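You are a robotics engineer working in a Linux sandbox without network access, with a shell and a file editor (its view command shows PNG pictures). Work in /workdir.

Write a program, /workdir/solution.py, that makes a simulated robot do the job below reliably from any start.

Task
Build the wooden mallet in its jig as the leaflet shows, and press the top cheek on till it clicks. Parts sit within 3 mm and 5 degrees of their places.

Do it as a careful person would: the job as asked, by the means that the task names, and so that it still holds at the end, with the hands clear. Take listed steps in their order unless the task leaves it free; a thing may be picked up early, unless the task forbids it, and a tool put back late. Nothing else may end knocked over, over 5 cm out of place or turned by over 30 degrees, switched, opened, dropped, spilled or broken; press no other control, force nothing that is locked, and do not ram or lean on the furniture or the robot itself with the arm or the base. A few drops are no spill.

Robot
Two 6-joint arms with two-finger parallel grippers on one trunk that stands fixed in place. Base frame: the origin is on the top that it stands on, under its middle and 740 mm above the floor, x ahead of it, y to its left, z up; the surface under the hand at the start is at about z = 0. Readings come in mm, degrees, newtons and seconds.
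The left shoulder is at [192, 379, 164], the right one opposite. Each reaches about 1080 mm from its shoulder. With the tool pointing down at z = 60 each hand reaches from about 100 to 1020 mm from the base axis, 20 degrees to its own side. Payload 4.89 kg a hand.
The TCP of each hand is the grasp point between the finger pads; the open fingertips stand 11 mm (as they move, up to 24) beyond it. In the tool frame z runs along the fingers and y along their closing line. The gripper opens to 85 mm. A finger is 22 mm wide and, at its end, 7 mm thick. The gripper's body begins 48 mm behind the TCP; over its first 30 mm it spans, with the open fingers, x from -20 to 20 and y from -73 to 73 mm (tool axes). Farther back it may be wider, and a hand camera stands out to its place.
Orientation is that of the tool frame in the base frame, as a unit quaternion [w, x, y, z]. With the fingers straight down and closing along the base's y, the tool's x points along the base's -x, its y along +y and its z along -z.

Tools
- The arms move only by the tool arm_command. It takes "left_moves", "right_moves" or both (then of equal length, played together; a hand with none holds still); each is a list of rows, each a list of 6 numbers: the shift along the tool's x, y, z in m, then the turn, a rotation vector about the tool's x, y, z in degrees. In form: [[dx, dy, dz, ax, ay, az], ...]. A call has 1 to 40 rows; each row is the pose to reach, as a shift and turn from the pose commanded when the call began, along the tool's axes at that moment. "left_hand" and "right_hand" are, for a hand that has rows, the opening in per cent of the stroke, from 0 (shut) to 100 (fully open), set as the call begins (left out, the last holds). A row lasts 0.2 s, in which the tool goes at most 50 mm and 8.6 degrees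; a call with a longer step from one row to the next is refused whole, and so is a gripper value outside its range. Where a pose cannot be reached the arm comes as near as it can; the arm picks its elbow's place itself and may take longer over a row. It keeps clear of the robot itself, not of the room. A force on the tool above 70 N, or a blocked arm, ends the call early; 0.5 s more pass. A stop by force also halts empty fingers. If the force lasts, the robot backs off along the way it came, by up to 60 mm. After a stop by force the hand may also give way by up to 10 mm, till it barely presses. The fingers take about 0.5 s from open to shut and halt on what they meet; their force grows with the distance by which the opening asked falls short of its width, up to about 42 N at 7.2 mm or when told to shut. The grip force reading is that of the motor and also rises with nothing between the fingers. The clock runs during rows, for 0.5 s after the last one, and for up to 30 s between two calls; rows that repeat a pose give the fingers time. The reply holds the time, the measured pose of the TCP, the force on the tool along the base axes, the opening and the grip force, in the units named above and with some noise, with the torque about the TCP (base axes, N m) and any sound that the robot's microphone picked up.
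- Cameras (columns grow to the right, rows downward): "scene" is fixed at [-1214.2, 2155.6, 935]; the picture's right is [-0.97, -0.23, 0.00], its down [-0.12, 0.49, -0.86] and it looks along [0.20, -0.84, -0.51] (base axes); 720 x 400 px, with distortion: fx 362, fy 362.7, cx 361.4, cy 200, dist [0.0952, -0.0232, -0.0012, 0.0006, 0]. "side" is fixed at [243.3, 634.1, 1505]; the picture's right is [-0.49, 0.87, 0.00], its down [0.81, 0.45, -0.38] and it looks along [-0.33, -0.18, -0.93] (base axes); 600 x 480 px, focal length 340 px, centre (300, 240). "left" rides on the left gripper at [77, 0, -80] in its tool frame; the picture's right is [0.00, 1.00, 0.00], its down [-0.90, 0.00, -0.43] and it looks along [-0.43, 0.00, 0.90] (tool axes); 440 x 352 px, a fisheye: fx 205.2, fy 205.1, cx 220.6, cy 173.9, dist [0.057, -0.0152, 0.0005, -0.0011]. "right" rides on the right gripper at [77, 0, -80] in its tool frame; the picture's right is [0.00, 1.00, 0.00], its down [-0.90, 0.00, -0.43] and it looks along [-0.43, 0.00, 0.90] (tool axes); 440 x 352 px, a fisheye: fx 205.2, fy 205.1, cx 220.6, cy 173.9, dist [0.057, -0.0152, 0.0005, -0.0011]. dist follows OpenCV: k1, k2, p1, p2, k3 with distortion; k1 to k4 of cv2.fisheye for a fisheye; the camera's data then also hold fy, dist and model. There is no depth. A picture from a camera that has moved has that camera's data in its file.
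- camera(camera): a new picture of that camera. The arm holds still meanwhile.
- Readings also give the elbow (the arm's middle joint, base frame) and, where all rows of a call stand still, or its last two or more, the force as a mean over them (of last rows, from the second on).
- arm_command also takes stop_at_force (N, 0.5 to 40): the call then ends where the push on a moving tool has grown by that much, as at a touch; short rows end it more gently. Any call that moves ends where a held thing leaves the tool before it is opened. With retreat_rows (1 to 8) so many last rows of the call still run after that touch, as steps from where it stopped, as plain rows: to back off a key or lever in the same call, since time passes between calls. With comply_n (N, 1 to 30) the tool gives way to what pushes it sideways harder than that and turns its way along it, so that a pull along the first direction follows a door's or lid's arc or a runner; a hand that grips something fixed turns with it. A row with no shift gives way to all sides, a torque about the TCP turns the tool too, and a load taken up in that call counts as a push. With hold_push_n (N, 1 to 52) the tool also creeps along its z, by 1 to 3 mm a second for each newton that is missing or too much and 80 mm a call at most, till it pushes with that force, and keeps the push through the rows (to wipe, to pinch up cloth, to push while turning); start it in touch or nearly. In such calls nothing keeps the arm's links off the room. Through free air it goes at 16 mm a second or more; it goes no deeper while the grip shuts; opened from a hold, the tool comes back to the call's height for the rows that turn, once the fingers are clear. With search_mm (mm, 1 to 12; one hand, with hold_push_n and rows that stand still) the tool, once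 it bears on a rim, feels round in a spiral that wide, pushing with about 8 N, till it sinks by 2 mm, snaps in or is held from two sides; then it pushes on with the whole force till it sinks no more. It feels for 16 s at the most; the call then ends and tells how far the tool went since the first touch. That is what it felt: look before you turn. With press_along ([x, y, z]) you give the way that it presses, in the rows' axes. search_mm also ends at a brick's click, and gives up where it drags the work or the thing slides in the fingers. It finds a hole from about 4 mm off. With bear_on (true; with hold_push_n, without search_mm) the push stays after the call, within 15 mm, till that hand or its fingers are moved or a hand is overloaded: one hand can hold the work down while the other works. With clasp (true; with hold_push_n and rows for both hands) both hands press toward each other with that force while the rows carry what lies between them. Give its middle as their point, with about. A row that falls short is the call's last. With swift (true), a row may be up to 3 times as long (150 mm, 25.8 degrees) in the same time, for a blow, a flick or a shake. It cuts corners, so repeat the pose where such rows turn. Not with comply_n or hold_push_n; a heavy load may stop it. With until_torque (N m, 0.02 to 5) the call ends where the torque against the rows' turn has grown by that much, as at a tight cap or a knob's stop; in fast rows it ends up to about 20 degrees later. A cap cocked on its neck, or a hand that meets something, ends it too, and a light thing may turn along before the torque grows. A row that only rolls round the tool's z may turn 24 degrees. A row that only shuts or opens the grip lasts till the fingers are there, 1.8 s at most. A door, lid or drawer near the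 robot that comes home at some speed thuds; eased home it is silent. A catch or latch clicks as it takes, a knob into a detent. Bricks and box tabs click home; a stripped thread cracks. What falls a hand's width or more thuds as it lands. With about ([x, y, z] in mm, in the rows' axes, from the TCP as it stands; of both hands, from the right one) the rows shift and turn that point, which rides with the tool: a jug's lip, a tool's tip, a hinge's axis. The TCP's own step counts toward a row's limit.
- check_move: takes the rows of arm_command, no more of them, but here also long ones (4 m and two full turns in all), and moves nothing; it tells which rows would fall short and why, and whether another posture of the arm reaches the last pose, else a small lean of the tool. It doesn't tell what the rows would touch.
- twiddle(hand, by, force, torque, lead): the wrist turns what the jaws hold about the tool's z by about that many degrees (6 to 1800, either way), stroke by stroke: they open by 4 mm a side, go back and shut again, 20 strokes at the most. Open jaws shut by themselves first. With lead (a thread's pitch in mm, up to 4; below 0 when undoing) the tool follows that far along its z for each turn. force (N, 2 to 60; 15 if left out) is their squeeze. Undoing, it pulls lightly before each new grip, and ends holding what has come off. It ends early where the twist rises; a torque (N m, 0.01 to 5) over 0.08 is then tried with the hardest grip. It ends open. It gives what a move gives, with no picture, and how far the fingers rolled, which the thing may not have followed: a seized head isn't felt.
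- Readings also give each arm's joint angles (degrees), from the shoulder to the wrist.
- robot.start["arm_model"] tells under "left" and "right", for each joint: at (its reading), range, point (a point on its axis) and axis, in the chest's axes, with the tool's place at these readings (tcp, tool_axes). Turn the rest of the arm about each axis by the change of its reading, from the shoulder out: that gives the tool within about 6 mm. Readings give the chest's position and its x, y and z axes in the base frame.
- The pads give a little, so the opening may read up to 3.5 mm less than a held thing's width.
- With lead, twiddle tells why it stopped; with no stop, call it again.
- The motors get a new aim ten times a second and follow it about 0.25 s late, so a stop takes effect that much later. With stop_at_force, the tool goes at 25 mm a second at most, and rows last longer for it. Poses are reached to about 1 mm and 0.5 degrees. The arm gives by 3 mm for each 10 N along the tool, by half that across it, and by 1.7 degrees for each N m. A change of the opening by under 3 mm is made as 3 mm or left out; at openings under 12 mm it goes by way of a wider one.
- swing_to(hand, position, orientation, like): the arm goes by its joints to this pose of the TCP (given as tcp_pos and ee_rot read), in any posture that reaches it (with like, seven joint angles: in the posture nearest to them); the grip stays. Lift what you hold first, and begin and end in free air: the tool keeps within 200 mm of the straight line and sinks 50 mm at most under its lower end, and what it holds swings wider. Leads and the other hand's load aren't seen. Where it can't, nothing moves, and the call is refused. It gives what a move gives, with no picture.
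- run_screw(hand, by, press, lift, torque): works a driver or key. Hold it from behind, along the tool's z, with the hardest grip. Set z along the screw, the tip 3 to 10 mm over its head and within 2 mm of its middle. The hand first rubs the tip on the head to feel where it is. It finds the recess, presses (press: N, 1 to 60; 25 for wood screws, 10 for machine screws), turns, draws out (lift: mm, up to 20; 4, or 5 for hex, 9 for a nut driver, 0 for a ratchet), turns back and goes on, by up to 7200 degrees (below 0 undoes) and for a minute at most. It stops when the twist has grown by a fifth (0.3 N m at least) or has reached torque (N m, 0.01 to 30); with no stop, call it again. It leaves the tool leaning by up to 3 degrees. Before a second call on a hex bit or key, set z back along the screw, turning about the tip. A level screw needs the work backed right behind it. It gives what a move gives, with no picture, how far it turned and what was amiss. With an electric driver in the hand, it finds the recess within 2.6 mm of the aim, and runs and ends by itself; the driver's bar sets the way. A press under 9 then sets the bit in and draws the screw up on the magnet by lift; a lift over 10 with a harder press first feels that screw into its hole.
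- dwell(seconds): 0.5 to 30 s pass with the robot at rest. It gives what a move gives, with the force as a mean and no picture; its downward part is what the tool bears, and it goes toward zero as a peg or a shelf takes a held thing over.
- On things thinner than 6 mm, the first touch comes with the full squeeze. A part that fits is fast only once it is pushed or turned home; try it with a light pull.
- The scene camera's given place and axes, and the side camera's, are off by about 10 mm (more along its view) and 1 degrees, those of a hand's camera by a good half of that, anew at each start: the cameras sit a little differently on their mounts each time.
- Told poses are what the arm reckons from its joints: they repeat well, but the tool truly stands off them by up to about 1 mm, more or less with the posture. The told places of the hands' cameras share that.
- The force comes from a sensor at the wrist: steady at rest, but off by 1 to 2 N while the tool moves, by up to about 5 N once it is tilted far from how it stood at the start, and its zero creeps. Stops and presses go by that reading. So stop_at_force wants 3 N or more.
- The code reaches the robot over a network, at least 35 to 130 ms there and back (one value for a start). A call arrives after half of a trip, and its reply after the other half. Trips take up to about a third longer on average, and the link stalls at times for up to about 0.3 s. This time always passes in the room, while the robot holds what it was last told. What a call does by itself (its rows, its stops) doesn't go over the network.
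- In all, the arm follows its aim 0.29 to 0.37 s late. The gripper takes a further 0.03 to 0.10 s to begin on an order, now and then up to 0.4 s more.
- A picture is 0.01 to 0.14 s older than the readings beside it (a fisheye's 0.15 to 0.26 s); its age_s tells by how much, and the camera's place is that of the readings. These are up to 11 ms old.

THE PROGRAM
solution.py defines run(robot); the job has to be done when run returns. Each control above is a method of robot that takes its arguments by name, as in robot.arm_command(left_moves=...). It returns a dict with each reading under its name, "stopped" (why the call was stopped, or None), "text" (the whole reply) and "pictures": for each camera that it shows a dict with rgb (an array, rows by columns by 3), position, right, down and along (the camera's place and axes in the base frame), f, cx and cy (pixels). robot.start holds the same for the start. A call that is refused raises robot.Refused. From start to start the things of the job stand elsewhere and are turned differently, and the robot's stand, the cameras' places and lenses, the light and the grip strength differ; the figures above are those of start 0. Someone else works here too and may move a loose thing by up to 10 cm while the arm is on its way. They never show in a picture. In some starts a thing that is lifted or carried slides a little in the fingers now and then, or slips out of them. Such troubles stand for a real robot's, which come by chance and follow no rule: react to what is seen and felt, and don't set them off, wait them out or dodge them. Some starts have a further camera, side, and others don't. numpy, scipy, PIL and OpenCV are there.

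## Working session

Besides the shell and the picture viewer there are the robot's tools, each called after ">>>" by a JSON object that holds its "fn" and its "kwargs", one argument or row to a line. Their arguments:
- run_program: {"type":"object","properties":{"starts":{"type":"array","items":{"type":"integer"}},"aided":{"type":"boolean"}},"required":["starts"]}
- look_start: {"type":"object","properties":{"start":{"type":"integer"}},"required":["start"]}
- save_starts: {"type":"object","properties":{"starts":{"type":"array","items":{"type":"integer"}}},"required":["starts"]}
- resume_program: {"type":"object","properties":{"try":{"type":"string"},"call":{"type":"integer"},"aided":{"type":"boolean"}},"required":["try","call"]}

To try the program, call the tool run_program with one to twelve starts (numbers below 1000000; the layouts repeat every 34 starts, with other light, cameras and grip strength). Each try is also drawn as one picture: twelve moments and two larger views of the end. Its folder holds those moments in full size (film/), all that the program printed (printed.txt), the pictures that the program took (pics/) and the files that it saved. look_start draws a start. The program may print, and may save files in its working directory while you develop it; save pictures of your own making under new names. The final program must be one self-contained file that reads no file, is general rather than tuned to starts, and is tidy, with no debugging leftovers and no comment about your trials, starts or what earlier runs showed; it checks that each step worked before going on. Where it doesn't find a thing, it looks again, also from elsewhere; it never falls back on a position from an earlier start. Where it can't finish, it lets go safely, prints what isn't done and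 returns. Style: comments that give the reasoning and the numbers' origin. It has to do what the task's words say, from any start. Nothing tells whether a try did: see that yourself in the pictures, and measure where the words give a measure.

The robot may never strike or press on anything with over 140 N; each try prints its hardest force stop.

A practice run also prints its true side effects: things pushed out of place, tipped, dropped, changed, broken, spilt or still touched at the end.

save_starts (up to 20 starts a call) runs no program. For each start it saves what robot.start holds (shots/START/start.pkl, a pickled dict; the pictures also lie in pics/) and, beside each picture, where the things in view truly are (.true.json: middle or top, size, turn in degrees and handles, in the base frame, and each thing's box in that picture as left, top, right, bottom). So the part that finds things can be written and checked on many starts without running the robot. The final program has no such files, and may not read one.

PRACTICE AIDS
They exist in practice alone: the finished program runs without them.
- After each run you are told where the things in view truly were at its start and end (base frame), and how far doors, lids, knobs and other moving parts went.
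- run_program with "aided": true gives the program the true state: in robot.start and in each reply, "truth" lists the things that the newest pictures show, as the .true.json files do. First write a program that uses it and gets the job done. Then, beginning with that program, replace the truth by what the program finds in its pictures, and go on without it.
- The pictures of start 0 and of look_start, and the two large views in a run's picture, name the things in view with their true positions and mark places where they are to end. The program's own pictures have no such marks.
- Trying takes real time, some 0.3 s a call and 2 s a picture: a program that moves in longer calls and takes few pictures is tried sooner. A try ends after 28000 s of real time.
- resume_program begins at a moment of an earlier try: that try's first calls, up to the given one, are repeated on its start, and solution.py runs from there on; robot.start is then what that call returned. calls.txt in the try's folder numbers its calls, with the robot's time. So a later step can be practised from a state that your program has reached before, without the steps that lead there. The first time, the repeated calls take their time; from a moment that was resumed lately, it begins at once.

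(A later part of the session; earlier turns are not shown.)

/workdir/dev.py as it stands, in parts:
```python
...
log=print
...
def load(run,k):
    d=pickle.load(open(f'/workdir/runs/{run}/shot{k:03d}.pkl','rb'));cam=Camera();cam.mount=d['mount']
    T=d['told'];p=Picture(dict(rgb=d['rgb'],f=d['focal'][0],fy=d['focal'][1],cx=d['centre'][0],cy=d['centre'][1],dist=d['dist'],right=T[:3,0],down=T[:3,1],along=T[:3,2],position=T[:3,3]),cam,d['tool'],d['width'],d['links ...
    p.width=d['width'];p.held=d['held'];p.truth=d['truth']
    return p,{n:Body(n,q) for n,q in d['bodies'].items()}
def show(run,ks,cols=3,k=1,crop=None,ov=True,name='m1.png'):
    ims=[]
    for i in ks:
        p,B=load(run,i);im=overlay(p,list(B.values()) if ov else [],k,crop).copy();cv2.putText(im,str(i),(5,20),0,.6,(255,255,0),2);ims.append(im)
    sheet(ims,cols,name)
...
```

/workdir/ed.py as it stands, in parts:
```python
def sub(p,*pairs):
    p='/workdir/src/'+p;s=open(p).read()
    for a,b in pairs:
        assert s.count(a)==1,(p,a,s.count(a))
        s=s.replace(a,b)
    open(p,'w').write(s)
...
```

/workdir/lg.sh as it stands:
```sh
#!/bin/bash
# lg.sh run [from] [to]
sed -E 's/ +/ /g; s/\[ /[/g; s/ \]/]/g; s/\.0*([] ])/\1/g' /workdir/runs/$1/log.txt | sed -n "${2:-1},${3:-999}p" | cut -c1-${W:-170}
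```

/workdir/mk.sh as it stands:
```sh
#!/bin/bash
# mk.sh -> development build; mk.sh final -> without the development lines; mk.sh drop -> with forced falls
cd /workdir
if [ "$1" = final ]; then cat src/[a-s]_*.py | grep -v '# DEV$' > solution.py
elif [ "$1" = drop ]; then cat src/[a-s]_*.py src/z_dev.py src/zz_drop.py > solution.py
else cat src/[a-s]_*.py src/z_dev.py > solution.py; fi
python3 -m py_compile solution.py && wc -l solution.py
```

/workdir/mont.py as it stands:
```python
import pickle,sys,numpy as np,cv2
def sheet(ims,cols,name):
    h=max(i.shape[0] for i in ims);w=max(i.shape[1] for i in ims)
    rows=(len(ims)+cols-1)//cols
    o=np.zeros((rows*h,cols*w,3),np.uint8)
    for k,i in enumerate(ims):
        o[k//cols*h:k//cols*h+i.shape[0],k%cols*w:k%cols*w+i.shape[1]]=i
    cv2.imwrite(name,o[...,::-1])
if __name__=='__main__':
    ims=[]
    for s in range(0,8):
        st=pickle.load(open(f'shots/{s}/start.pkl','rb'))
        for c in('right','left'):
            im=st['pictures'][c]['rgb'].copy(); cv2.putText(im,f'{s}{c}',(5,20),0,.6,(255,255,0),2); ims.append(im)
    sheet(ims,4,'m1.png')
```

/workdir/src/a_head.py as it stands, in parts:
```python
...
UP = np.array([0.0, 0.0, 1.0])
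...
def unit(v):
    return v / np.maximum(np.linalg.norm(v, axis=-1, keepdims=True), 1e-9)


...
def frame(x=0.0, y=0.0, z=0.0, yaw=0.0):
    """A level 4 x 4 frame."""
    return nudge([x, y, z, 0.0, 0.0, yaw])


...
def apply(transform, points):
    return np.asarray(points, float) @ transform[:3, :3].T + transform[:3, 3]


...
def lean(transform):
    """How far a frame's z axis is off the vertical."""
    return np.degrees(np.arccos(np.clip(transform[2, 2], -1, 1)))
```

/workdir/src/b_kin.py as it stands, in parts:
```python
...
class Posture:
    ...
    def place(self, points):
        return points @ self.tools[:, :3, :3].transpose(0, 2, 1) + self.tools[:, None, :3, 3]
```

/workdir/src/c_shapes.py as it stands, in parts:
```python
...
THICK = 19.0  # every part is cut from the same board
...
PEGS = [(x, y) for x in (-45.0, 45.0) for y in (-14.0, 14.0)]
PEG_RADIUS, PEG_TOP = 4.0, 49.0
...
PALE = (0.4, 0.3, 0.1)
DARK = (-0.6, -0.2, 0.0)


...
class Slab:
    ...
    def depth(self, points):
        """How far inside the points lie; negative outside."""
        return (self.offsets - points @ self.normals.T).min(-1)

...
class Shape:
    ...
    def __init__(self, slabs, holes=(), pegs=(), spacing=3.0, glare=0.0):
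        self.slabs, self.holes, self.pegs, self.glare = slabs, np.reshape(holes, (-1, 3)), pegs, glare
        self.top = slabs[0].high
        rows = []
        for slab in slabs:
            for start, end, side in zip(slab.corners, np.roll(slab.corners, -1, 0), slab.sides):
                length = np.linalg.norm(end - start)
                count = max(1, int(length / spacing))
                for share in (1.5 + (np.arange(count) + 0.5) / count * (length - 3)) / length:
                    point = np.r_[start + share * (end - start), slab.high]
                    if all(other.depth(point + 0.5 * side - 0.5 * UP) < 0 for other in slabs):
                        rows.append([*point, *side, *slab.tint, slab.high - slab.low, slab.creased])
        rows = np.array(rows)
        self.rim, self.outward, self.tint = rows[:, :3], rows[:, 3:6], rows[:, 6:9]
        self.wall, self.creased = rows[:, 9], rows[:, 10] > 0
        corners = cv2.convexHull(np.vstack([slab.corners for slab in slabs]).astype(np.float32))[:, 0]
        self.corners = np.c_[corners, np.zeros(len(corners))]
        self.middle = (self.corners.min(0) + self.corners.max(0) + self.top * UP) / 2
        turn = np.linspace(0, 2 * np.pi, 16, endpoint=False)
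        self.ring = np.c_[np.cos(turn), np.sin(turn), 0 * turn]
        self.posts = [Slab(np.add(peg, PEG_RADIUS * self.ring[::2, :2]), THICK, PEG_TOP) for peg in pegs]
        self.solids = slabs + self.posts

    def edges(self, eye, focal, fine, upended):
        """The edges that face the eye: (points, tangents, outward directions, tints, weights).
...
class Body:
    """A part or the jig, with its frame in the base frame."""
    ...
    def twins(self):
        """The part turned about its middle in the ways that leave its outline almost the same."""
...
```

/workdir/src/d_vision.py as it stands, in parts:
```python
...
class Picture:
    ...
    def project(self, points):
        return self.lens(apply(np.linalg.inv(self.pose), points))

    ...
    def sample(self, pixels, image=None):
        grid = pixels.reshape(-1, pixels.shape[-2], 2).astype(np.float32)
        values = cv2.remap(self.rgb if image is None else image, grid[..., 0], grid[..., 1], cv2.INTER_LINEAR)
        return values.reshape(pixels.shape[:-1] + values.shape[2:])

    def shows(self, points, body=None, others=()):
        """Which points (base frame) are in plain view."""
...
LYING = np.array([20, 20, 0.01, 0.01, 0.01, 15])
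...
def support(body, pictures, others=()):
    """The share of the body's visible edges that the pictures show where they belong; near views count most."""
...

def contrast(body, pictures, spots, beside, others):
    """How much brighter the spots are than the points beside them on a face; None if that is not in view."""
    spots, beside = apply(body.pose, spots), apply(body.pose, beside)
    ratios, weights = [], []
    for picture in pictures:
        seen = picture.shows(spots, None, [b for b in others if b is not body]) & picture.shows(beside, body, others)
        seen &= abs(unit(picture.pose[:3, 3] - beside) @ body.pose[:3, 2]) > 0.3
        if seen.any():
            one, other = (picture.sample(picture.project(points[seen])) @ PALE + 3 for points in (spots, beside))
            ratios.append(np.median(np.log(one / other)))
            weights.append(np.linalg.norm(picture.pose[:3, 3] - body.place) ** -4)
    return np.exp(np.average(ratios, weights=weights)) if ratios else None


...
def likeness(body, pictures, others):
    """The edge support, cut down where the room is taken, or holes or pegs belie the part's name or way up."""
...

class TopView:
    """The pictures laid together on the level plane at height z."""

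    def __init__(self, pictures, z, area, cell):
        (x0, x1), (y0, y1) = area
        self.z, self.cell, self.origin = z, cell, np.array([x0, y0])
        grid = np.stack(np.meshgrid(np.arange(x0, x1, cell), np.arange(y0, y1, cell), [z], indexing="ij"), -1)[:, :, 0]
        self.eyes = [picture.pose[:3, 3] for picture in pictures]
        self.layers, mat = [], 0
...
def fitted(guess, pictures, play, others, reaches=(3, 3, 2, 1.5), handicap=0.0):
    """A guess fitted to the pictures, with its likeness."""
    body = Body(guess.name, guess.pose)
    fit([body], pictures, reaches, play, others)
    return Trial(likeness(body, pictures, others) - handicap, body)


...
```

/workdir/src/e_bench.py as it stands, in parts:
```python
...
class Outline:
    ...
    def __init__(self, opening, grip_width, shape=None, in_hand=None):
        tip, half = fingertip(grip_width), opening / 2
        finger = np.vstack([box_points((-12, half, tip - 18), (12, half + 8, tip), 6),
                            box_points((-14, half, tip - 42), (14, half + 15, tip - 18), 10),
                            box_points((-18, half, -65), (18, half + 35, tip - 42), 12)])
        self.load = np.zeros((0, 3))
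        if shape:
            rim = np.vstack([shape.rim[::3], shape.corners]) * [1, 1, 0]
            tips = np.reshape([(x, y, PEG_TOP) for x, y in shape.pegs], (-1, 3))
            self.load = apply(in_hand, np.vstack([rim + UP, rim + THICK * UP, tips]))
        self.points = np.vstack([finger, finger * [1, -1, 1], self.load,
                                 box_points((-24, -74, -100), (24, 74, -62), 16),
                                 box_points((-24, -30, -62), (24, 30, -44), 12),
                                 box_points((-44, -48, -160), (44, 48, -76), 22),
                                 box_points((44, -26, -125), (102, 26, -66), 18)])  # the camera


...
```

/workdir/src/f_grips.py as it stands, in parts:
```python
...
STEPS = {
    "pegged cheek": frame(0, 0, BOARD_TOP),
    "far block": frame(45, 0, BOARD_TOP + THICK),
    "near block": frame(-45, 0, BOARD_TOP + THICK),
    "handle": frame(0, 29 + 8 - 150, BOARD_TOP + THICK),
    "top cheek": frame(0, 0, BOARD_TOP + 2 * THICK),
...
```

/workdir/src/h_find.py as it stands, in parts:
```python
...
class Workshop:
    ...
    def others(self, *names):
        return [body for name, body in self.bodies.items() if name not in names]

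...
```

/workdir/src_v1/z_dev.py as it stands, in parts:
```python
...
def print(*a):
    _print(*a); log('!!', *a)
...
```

```bash
cd /workdir && W=150 ./lg.sh 025_start114 | grep -A26 'handle direct' ; echo; W=150 ./lg.sh 025_start124 | grep -v "way \|gripped\|fresh\|misfit\| hold 0.[89]"
```

```text
handle direct [-0 -7.46 29.32 -90 25 0] 42.85
[35] mark far block 0.95 [317.74 365.46 31] 0.02
 mark near block 0.95 [227.55 365.7 31] 0.5
[36] over 0.94 [-0.58 0.31 0 0 -0 -0.11]
 gripped -0.05 [0.3 -0.2 3] [-0.16 0.14 -0.01 0.02 0.14 -0.28]
[37] fresh 0.98 
[38] hold 0.96 [-0.09 2.13 -1.46 0.95 -0.01 0.05] 
 way [425 254 54 71 25 -0] [390 236 88 57 26 -0] [289 234 112 -83 26 -0] [273 245 104 -90 25 -0] [273 245 104 -90 25 -0]
[39] hold 0.89 [0.74 1.52 -2.34 0.22 0.05 0.13] 
[40] hold 0.93 [0.59 1.28 -2.51 0.4 0.04 0.14] 
 down [0.02 0.15 -0.18] [0.15 0.28 -0.13]
[41][42] again 0.86 2
 found 0.86 [272.91 253.58 31] 0.01 0 
 misfit handle [0.54 1.09 0.01 -0 0 -0.01]
 misfit top cheek [-2.84 368.75 -49.97 0 0 -21.99]
[43][44] again 0.85 2
 found 0.85 [272.93 253.55 31] -0 0 
 misfit handle [0.57 1.06 0.01 -0 0 -0.02]
 misfit handle [0.57 1.06 0.01 -0 0 -0.02]
top cheek direct [3.41 0 25.17 -0 15 0] 72.0
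[45] mark far block 0.85 [318.57 365.28 31] -0.37
 mark near block 0.74 [227.3 365.8 31] 0.26
[46] over 0.96 [-0.09 1.18 0 0 -0 -0.38]
 gripped -0.1 [-0.2 -0.7 0.1] [-0.27 0.18 0.43 0.01 0.12 0.06]
[47] fresh 0.94 
[48] hold 0.96 [0.05 -0.33 0.09 0.03 0.13 0.01] 
 way [272 -4 51 -202 15 0] [284 50 86 -164 16 0] [277 366 112 -0 15 0] [277 366 112 -0 15 0]

[0][1][2][3][4][5]jig [np.float64(0.63), np.float64(0.94), np.float64(0.4)]
 near block 0.94 [323.44 186.15 -0] 31.1
 far block 0.91 [392.96 741.85 -0] 150.72
 top cheek 0.89 [163.93 257.59 -0] -14.96
 pegged cheek 0.87 [227.36 735.3 -0] -52.17
 handle 0.85 [387.49 496.13 -0] -174.46
[6][7][8][9][10]calibrated 0.87 [272.25 565.2 -0] 0.04 [1.81 4.69 6.11 0.3 0.13 -0.62]
pegged cheek direct [3.41 0 25.17 -0 15 0] 72.0
[11] mark jig 0.85 [272.01 565.89 -0] 0.06
[12] over 0.01 [0.06 -0.35 -0 0 0 -0.29]
!! pegged cheek: it is not where it was
[13][14] again 0.25 2
[15][16][17] wide 0.89 [294.84 740.15 9.5] 180.0
[18][19][20] found 0.82 [294.55 740.21 19] 127.95 180 
pegged cheek relay left [-7.82 0 -7.27 180 155 -0] [289.74 746.38 26.26 -52.05 -25 0] 82 [295 725 0] 100.0
[21] over 0.91 [-0.1 -0.43 1.15 0.16 0.07 -0.07]
[23] hold 0.74 [0.09 0.42 -0.03 0.05 0.15 -0.2] 
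[24][25] again 0.67 2
[26][27][28] wide 0.68 [282.05 796.63 64.4] 89.9
[29][30][31] found 0.7 [280.22 805.95 64.5] -78.96 89.9 
pegged cheek relay left [-79.32 0 9.5 45 -45 -90] [281.85 796.74 143.84 11.04 -0.12 -0.1] 43 [270 775 0] -80.0
[32] over 0.83 [0.5 0.76 -0.78 0.69 0.05 -0.32]
[35][36] again 0.86 2
 found 0.86 [270.49 776.33 19] -80.44 180 
pegged cheek relay left [7.82 -0 -7.27 -0 155 -0] [269.19 784.04 26.27 -80.44 -25 -0] 82 [270 775 0] -80.0
[37] over 0.93 [0.15 -0.08 1.13 0.22 -0.08 -0.2]
[39] hold 0.72 [-0.37 -0.14 -0.02 -0.18 -0.36 -0.21] 
[40][41] again 0.67 2
[42][43][44] wide 0.67 [258.34 846.36 64.29] 89.8
[45][46][47] found 0.71 [256.64 855.71 64.69] 99.15 89.8 
pegged cheek relay left [79.32 0 9.5 -161.57 -71.57 -90] [257.89 846.57 144.03 9.15 -0.16 -0.2] 43 [270 825 0] 100.0
[48] over 0.77 [-0.67 -0.04 -1.09 0.71 -0.13 -0.19]
[51][52] again 0.76 2
 found 0.76 [268.93 824.77 -0] 100.56 0 
pegged cheek direct [3.41 0 25.17 -0 15 0] 72.0
[53] mark jig 0.87 [272 565.87 -0] 0.05
[54] over 0.82 [-0.02 -0.22 -0 -0 0 -0.24]
[56] hold 0.79 [0.11 -0.25 -1 0.08 -0.47 0.27] 
[57] hold 0.77 [0.14 0.07 -0.55 0.17 0.13 -0.07] 
[58] hold 0.79 [0.51 -0.52 -1.14 -0.23 -0.2 -0.09] 
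 down [0.46 0.03 0.08] [-0.06 -0.14 -0.03]
[59][60] again 0.89 2
 found 0.89 [272.7 565.01 12] 0.01 0 
far block direct [-1.19 0 25.17 -0 15 0] 72.0
[61] mark pegged cheek 0.89 [272.86 565.32 12] -0.03
[62] over 0.79 [0.13 -0.37 0 0 0 -0.09]
 > 487.4 stopped in row 5 (left hand): the held thing left the tool; the commanded pose is now the measured one
!! far block: it did not come up
[64][65] again 0.16 2
[66][67][68] wide 0.89 [394.62 736.76 9.5] 0.0
 found 0.89 [389.69 739.99 0] 146.75 0 
far block direct [-1.19 0 25.17 -0 15 0] 72.0
[69] mark pegged cheek 0.89 [272.5 565.47 12] -0.08
[70] over 0.87 [-0.41 -0.86 0 -0 -0 0.08]
 down [-0.2 -0.26 0.11] [-0.02 0.41 -0.1]
[75][76] again 0.9 2
 found 0.9 [316.71 564.28 31] -0.08 0 
near block direct [8.01 0 25.17 -0 15 0] 72.0
[77] mark pegged cheek 0.87 [272.02 565.29 12] -0.17
[78] over 0.9 [-0.34 -0.07 0 -0 -0 -0.13]
[81] hold 0.79 [-0.32 -0.41 -1.79 0.04 -1.99 0.03] 
 down [0.12 -0.05 0.87] [-0.19 0.11 -0.02]
[83][84] again 0.89 2
 found 0.89 [227.58 564.24 31] -0.14 0 
handle direct [0 8.92 29.2 90 30 0] 42.85
[85] mark far block 0.98 [317.29 564.51 31] -0.14
 mark near block 0.94 [227.49 564.7 31] -0.14
[86] over 0.9 [0.66 -0.47 -0 0 0 -0.01]
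 down [-0.06 -0.3 0.11] [0.2 0.57 -0.03]
[91][92] again 0.86 2
 found 0.86 [272.66 450.35 31] 0.25 0 
[93][94] again 0.88 2
 found 0.88 [272.68 450.44 31] 0.24 0 
[95] over 0.91 [0.03 0.29 -0 0 0 -0.04]
[96][97] again 0.85 2
 found 0.85 [273.23 451.73 31] -0.04 0 
top cheek direct [5.81 0 25.77 -0 25 0] 72.0
[98] mark far block 0.94 [317.55 564.71 31] -0.29
 mark near block 0.93 [226.81 564.96 31] -0.02
[99] over 0.95 [-0.79 -0.12 0 0 -0 -0.17]
[103] hold 0.76 [-0.15 -0.06 0.26 -0.04 -0.27 0.08] 
 down [0.63 0.02 9.11] [0.07 0.02 0.14]
 > 759.9 the left tool went since the first touch: [-1.9, 0.6, 0.5]
 > 759.9 stopped in row 2 (left hand): it sank and bears again, or is held from two sides; the commanded pose is now the measured one
 searched [-1.17 0.42 1.81] [3.3 -2 1]
 down [-0.87 0.52 1.51]
[104][105] again 0.88 2
 found 0.88 [271.13 564.58 50] -179.75 0 
touch [30 4 0] [-0.1 0.05 0.99 0.04 0.11 0.15] [0.9 -1.1 2.9]
 > 785 heard: snap
press 30 [263.6 560.4 93.7 29.91 3.78 0.06] [-5 -9.3 31.3]
[106][107] again 0.86 2
 found 0.86 [272.9 453.22 31] 0.17 0 
[108][109] again 0.9 2
 found 0.9 [271.99 565.03 50] -179.97 0 
!! The mallet is built, and its top cheek has clicked.
```

View /workdir/runs/025_start124/film.png

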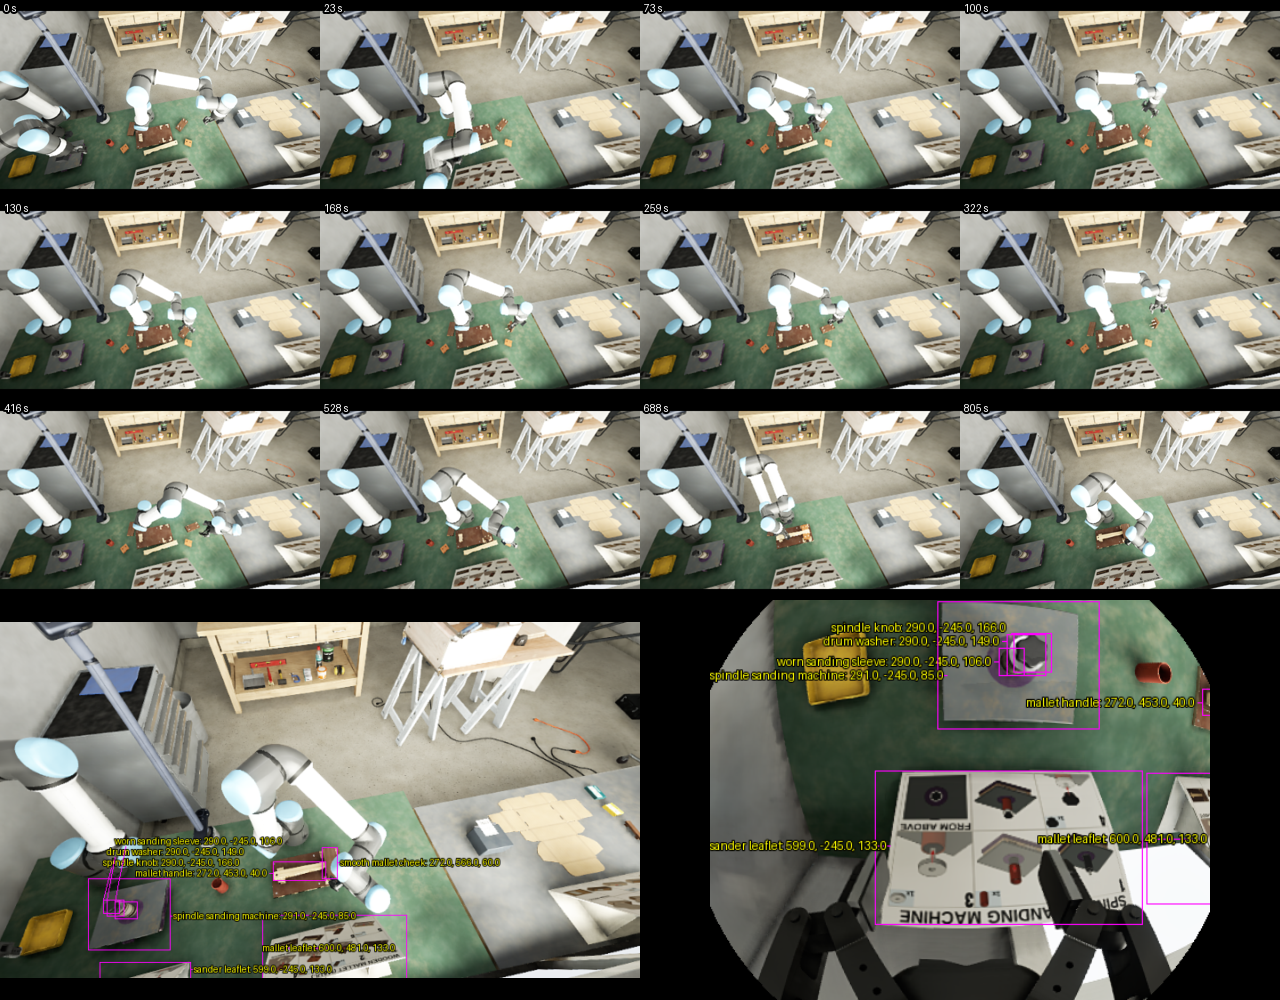

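```bash
cd /workdir && cat > /tmp/a.py <<'E'
from dev import *
run='024_start124'.replace('024','025')
for ks,pose in (((18,19,20),frame(294.55,740.21,0,127.95)),((35,36),frame(270.49,776.33,0,-80.44))):
    pics=[load(run,k)[0] for k in ks];B=load(run,ks[0])[1];B.pop('pegged cheek',None);o=list(B.values())
    for tw in Body('pegged cheek',pose).twins():
        t=fitted(tw,pics,LYING,o);b=t.body
        tips, feet = np.c_[PEGS, [PEG_TOP - 2] * 4], np.c_[PEGS, [THICK] * 4]
        print(ks,round(lean(b.pose)),b.place,round(t.score,2),round(support(b,pics,o),2),contrast(b,pics,tips,feet*[.5,1,1],o))
show(run,[18,19,20,24,35,36],3,1,ov=False)
E
./py /tmp/a.py
```

```text
(18, 19, 20) 0 [294.57 740.59  -0.  ] 0.71 0.85 1.419122601020272
(18, 19, 20) 0 [294.57 740.59  -0.  ] 0.71 0.85 1.419122601020272
(18, 19, 20) 180 [294.65 740.6   19.  ] 0.82 0.82 None
(18, 19, 20) 180 [294.65 740.6   19.  ] 0.82 0.82 None
(35, 36) 0 [270.39 776.27   0.  ] 0.78 0.78 1.5428793767566968
(35, 36) 0 [270.39 776.27   0.  ] 0.78 0.78 1.5428793767566968
(35, 36) 180 [270.55 776.18  19.  ] 0.82 0.82 None
(35, 36) 180 [270.55 776.18  19.  ] 0.82 0.82 None
```

View /workdir/m1.png

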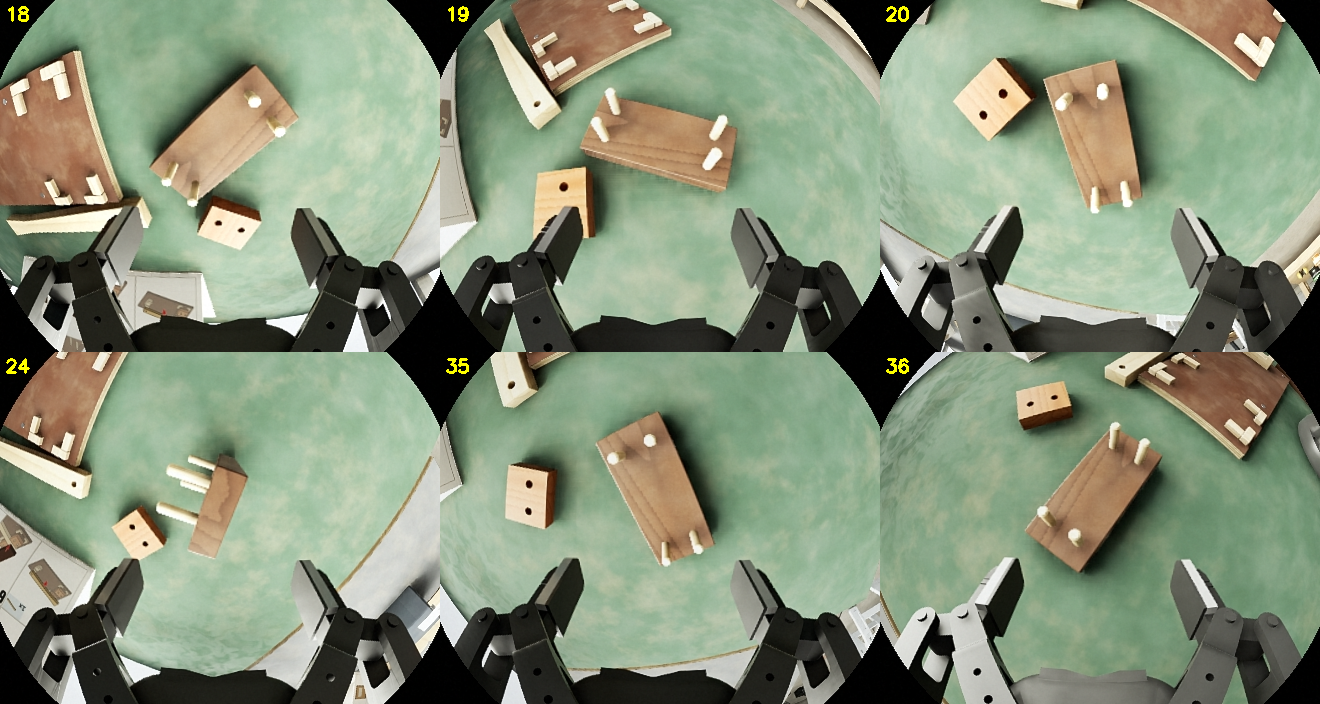

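```bash
cd /workdir && cat > /tmp/a.py <<'E'
from dev import *
import os
from multiprocessing import Pool
tips, feet = np.c_[PEGS, [PEG_TOP - 2] * 4], np.c_[PEGS, [THICK] * 4]
Ws={'pale':PALE,'g':(0,.8,0),'gb':(0,.4,.4),'b':(0,0,.8),'rgb':(.2,.3,.3)}
def con(body,pictures,spots,beside,others,W):
    spots, beside = apply(body.pose, spots), apply(body.pose, beside)
    ratios, weights = [], []
    for picture in pictures:
        seen = picture.shows(spots, None, [b for b in others if b is not body]) & picture.shows(beside, body, others)
        seen &= abs(unit(picture.pose[:3, 3] - beside) @ body.pose[:3, 2]) > 0.3
        if seen.any():
            one, other = (picture.sample(picture.project(points[seen])) @ W + 3 for points in (spots, beside))
            ratios.append(np.median(np.log(one / other)))
            weights.append(np.linalg.norm(picture.pose[:3, 3] - body.place) ** -4)
    return np.exp(np.average(ratios, weights=weights)) if ratios else np.nan
def one(run):
    try:
        p,B=load(run,11);mount=p.camera.mount
        pics=[load(run,k)[0] for k in range(6)]
    except Exception: return None
    for q in pics:q.camera.mount=mount
    if len(B)<6:return None
    out=[]
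    for n in ('pegged cheek','top cheek'):
        o=[b for k,b in B.items() if k!=n]
        out.append([con(B[n],pics,tips,feet*[.5,1,1],o,np.array(W)) for W in Ws.values()])
    hs=[]
    for n in ('far block','near block','handle'):
        o=[b for k,b in B.items() if k!=n];h=B[n].shape.holes
        hs.append(con(B[n],pics,h,h+[9,0,0],o,np.array(PALE)))
    o=[b for k,b in B.items() if k!='top cheek']
    hs.append(con(B['top cheek'],pics,feet,feet+[9,0,0],o,np.array(PALE)))
    return run,np.array(out),hs,[likeness(B[n],pics,[b for k,b in B.items() if k!=n]) for n in STEPS]
runs=[r for r in sorted(os.listdir('runs')) if r>='012' and not r.startswith('022')]
R=[r for r in Pool(8).map(one,runs) if r]
A=np.array([r[1] for r in R]);print(len(R),list(Ws))
print('pegged',np.nanpercentile(A[:,0],[0,3,10,50],axis=0))
print('top',np.nanpercentile(A[:,1],[50,90,97,100],axis=0))
print('holes',np.nanpercentile([r[2] for r in R],[0,50,90,97,100],axis=0))
print('like',np.nanpercentile([r[3] for r in R],[0,3,10,50],axis=0))
E
./py /tmp/a.py
```

```text
55 ['pale', 'g', 'gb', 'b', 'rgb']
pegged [[1.56 1.75 1.92 2.14 1.74]
 [1.6  1.81 1.97 2.16 1.8 ]
 [1.67 1.89 2.1  2.36 1.87]
 [1.93 2.2  2.41 2.69 2.13]]
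top [[0.98 1.1  1.12 1.14 1.04]
 [1.04 1.18 1.2  1.23 1.1 ]
 [1.06 1.2  1.22 1.26 1.12]
 [1.13 1.22 1.24 1.27 1.17]]
holes [[0.17 0.2  0.18 0.98]
 [0.43 0.37 0.41 1.  ]
 [0.56 0.56 0.6  1.02]
 [0.59 0.62 0.64 1.02]
 [0.61 0.7  0.67 1.03]]
like [[0.76 0.76 0.73 0.82 0.65]
 [0.76 0.77 0.74 0.82 0.67]
 [0.78 0.79 0.81 0.83 0.71]
 [0.85 0.87 0.88 0.86 0.83]]
```

```bash
cd /workdir && sed -i '/^def one/,$d' /tmp/a.py && cat >> /tmp/a.py <<'E'
def one(run):
    out=[]
    n=len(glob.glob(f'runs/{run}/shot*.pkl'))
    S=[load(run,k) for k in range(11,n)]
    for k,(p,B) in enumerate(S):
        for name in ('pegged cheek','top cheek'):
            # the pose that the program settled on next
            b=next((B2[name] for _,B2 in S[k:k+3] if name in B2),None)
            if b is None and name=='top cheek' and k>len(S)-3: b=S[k-2][1].get(name)
            if b is None or p.held or lean(b.pose)>2 or np.linalg.norm(p.pose[:3,3]-b.centre)>260:continue
            if name=='pegged cheek' and b.place[2]>5 and any(x.place[2]>20 for x in B.values()):continue
            o=[x for m,x in B.items() if m!=name]
            if support(b,[p],o)<.7:continue
            out.append((name,b.place[2]>5,run,k+11,[con(b,[p],tips,feet*[.5,1,1],o,np.array(W)) for W in Ws.values()]))
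    return out
runs=[r for r in sorted(os.listdir('runs')) if r>='018' and not r.startswith('022')]
R=sum(Pool(8).map(one,runs),[])
print(list(Ws))
for name in ('pegged cheek','top cheek'):
    for up in (False,True):
        A=np.array([r[4] for r in R if r[0]==name and r[1]==up]);print(name,up,len(A))
        print(np.nanpercentile(A,[0,2,10,50] if 'peg' in name else [50,90,98,100],axis=0))
E
./py /tmp/a.py
```

```text
['pale', 'g', 'gb', 'b', 'rgb']
pegged cheek False 141
[[1.41 1.51 1.69 1.91 1.55]
 [1.51 1.68 1.87 2.14 1.69]
 [1.73 1.98 2.2  2.46 1.96]
 [2.16 2.47 2.68 2.99 2.4 ]]
pegged cheek True 281
[[1.42 1.59 1.8  2.06 1.61]
 [1.59 1.81 2.02 2.28 1.81]
 [1.83 2.11 2.29 2.5  2.06]
 [2.38 2.77 2.96 3.23 2.65]]
top cheek False 186
[[0.99 1.05 1.06 1.07 1.02]
 [1.06 1.17 1.2  1.24 1.1 ]
 [1.1  1.23 1.27 1.31 1.17]
 [1.42 1.48 1.57 1.7  1.49]]
top cheek True 229
[[1.   1.04 1.05 1.07 1.03]
 [1.06 1.12 1.14 1.17 1.1 ]
 [1.1  1.19 1.22 1.26 1.18]
 [1.16 1.28 1.3  1.34 1.19]]
```

```bash
cd /workdir && cat > /tmp/e.py <<'E'
from ed import *
cut('d_vision.py','def contrast(','class TopView','''def contrast(body, pictures, spots, beside, tint, others):
    """How much brighter the spots are than the points beside them on a face; None if that is not in view."""
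    spots, beside = apply(body.pose, spots), apply(body.pose, beside)
    ratios, weights = [], []
    for picture in pictures:
        seen = picture.shows(spots, None, [b for b in others if b is not body]) & picture.shows(beside, body, others)
        seen &= abs(unit(picture.pose[:3, 3] - beside) @ body.pose[:3, 2]) > 0.3
        if seen.any():
            one, other = (picture.sample(picture.project(points[seen])) @ tint + 3 for points in (spots, beside))
            ratios.append(np.median(np.log(one / other)))
            weights.append(np.linalg.norm(picture.pose[:3, 3] - body.place) ** -4)
    return np.exp(np.average(ratios, weights=weights)) if ratios else None


def roominess(body, others):
    """1 if there is room for the body where it is; less as it would reach over 4 mm into the bench or the others."""
    shape = body.shape
    inner = shape.rim - 4 * shape.outward
    inner = apply(body.pose, np.vstack([inner - 4 * UP, inner - (THICK - 4) * UP]))
    inside = np.zeros(len(inner), bool)
    for other in others:
        local = apply(np.linalg.inv(other.pose), inner)
        inside |= np.any([slab.depth(local) > 0 for slab in other.shape.slabs], 0)
    lowest = np.vstack([inner, apply(body.pose, shape.tips)])[:, 2].min()
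    return (1 - inside.mean()) ** 2 * np.interp(lowest, [-12, -4], [0.3, 1])


def likeness(body, pictures, others):
    """The edge support, cut down where the room is taken, or holes or pegs belie the part's name or way up.

    A hole is at most 0.7 times as bright as the face round it.  In blue light, the pale pegs are at least 1.9 times
    as bright as a cheek, and what shows in their place on a smooth cheek at most 1.35 times.
    """
    score, holes = support(body, pictures, others) * roominess(body, others), body.shape.holes
    tests = [(holes, holes + [9, 0, 0], PALE, [0.9, 0.7])] if len(holes) else []
    if "cheek" in body.name:
        tips, feet = np.c_[PEGS, [PEG_TOP - 2] * 4], np.c_[PEGS, [THICK] * 4]
        tests.append((tips, feet * [0.5, 1, 1], BLUE, [1.4, 1.8] if body.shape.pegs else [1.8, 1.4]))
        if not body.shape.pegs:
            tests.append((feet, feet + [9, 0, 0], PALE, [0.55, 0.75]))
    cut = np.interp(abs(body.pose[2, 2]), [0.7, 0.95], [0.92, 0.4])  # a steep face may lie in deep shadow
    for spots, beside, tint, (wrong, right) in tests:
        ratio = contrast(body, pictures, spots, beside, tint, others)
        if ratio is not None:
            score *= np.interp((ratio - wrong) / (right - wrong), [0, 1], [cut, 1])
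    return score


''')
sub('c_shapes.py',
('DARK = (-0.6, -0.2, 0.0)\n','BLUE = (0.0, 0.0, 0.8)\nDARK = (-0.6, -0.2, 0.0)\n'),
('''        self.solids = slabs + self.posts
''','''        self.solids = slabs + self.posts
        self.tips = np.reshape([(x, y, PEG_TOP) for x, y in pegs], (-1, 3))
'''))
sub('e_bench.py',
('''            tips = np.reshape([(x, y, PEG_TOP) for x, y in shape.pegs], (-1, 3))
''',''),('rim + THICK * UP, tips]','rim + THICK * UP, shape.tips]'))
E
./py /tmp/e.py; cat > /tmp/a.py <<'E'
from dev import *
run='025_start124'
for ks,pose in (((18,19,20),frame(294.55,740.21,0,127.95)),((35,36),frame(270.49,776.33,0,-80.44))):
    pics=[load(run,k)[0] for k in ks];B=load(run,ks[0])[1];B.pop('pegged cheek',None);o=list(B.values())
    for tw in Body('pegged cheek',pose).twins()[::2]+Body('top cheek',pose).twins()[::2]:
        t=fitted(tw,pics,LYING,o);b=t.body
        print(ks,b.name,round(lean(b.pose)),b.place,round(t.score,2))
E
./py /tmp/a.py; grep -c "" /dev/null; grep -l "found.* 19\] .* 180" runs/02[45]*/log.txt; for r in runs/02[45]*; do grep -H "found" $r/log.txt | awk '{ if ($0 ~ /found 0\.[0-6]/) print }' ; done | cut -c1-150
```

```text
(18, 19, 20) pegged cheek 0 [294.57 740.59  -0.  ] 0.85
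(18, 19, 20) pegged cheek 180 [294.65 740.6   19.  ] 0.25
(18, 19, 20) top cheek 0 [294.59 740.57  -0.  ] 0.34
(18, 19, 20) top cheek 180 [294.61 740.59  19.  ] 0.3
(35, 36) pegged cheek 0 [270.39 776.27   0.  ] 0.78
(35, 36) pegged cheek 180 [270.55 776.18  19.  ] 0.25
(35, 36) top cheek 0 [270.39 776.13  -0.  ] 0.34
(35, 36) top cheek 180 [270.52 776.38  19.  ] 0.28
0
```

```bash
cd /workdir && cat > scan.py <<'E'
import sys,glob,re
for d in sorted(sum((glob.glob(f'runs/{p}_start*') for p in sys.argv[1:]),[])):
    part='';out=[]
    for l in open(d+'/log.txt'):
        l=re.sub(r' +',' ',l.strip());l=re.sub(r'\.0*([] ])',r'\1',l).replace('[ ','[').replace(' ]',']')
        m=re.search(r'^(pegged cheek|far block|near block|handle|top cheek) (direct|relay)',l)
        if m:
            part=m[1]
            if m[2]=='relay':out.append(l[:len(part)+13])
        m=re.search(r'(found|over|hold|calibrated|mark [a-z ]+?) (\d\.\d+)',l)
        if m and float(m[2])<{'found':.74,'over':.68,'hold':.68,'calibrated':.8}.get(m[1],.68) and float(m[2])>.3:out.append(f'{part}: '+l[m.start():][:70])
        elif m and m[1]=='found' and float(re.sub(r' true.*','',l).split()[-1])>1:out.append('TUMBLED '+l[m.start():][:70])
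        elif 'SLID' in l:out.append(part+' SLID')
        if re.search('searched|no way|drag |thud|^press 50',l):out.append(part+' '+l[:50])
    print(d[5:],' | '.join(out))
E
python3 scan.py 024 025
```

```text
024_start102 
024_start103 top cheek SLID
024_start104 near block: over 0.66 [-1.38 0.08 0 -0 -0 0.1] | top cheek relay right 
024_start105 far block SLID | near block SLID | top cheek SLID | top cheek searched [0.46 -0.11 -0.29] [-0.3 0.1 0.4]
024_start106 pegged cheek: hold 0.67 [-0.32 0.04 -0.7 0.13 -0.08 -0.06] | top cheek relay right  | top cheek SLID
024_start107 pegged cheek: found 0.73 [158.71 599.38 29.87] -7.05 167.31 | pegged cheek relay left [ | pegged cheek: hold 0.55 [-0.3 0.83 -0.94 0.08 0.59 -0.33] | pegged cheek: found 0.73 [252.57 699.96 64.78] -0.11 89.92 | pegged cheek relay left [ | pegged cheek SLID | top cheek: found 0.73 [272.14 564.2 50] 0.49 0.0
024_start108 
024_start109 handle searched [0.88 1.61 -1.74] [-0.6 0.9 1.2] | top cheek SLID
024_start110 
024_start111 far block relay left [ | far block relay left [ | TUMBLED found 0.9 [270.01 331.86 8.88] -4.24 15.22 | far block relay left [ | far block SLID | far block SLID | top cheek searched [-1.08 0.78 1.81] [2.1 0.9 -0.1]
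024_start112 top cheek relay right  | top cheek relay right 
024_start113 pegged cheek searched [0.34 -0.33 -0.2] [1.3 0 -1.1]
025_start114 top cheek searched [-1.5 -1.89 1.79] [-1.4 2.5 0.6]
025_start115 top cheek searched [-0.56 -0 0.31] [-0.1 0.9 0.2]
025_start116 near block relay left [
025_start117 pegged cheek searched [-1.35 -0.65 -0.72] [0.4 -0.1 1.7] | far block searched [-0.31 -0.13 -0.68] [1 -0.8 1.1] | top cheek relay right  | top cheek searched [0.4 -0.08 0.21] [-0.2 0.4 1.4] | top cheek: found 0.73 [272.7 563.8 50] 179.79 0.0
025_start118 TUMBLED found 0.89 [232.43 567.36 9.25] 49.84 9.24 | pegged cheek relay left [ | far block relay left [ | far block SLID | handle SLID | TUMBLED found 0.94 [265.73 122.74 6.44] -108.43 7.63 | top cheek relay left [
025_start119 
025_start120 pegged cheek searched [0.74 -1.34 -0.52] [0 1.1 0.5] | far block searched [0.01 -0.62 -0.39] [-0.4 -0.4 0.7] | top cheek SLID
025_start121 handle searched [3.03 0.18 -1.2] [-2.2 -0.8 0.2] | top cheek: mark near block 0.54 [229.2 564.71 31] -0.26 | top cheek searched [-1.01 -0.33 1.41] [0 0.2 1.9]
025_start122 
025_start123 far block searched [0.03 -0.73 0.2] [-0.3 0 2.4] | handle searched [-2.7 0.26 -0.48] [0.9 0.1 2.6]
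025_start124 TUMBLED found 0.82 [294.55 740.21 19] 127.95 180.0 | pegged cheek relay left [ | pegged cheek: found 0.7 [280.22 805.95 64.5] -78.96 89.9 | pegged cheek relay left [ | TUMBLED found 0.86 [270.49 776.33 19] -80.44 180.0 | pegged cheek relay left [ | pegged cheek: found 0.71 [256.64 855.71 64.69] 99.15 89.8 | pegged cheek relay left [ | near block SLID | top cheek searched [-1.17 0.42 1.81] [3.3 -2 1]
025_start125 handle SLID | top cheek: found 0.73 [272.79 564.15 50] 179.82 0.0
```

```bash
cd /workdir && ./mk.sh
```

```text
1943 solution.py
```

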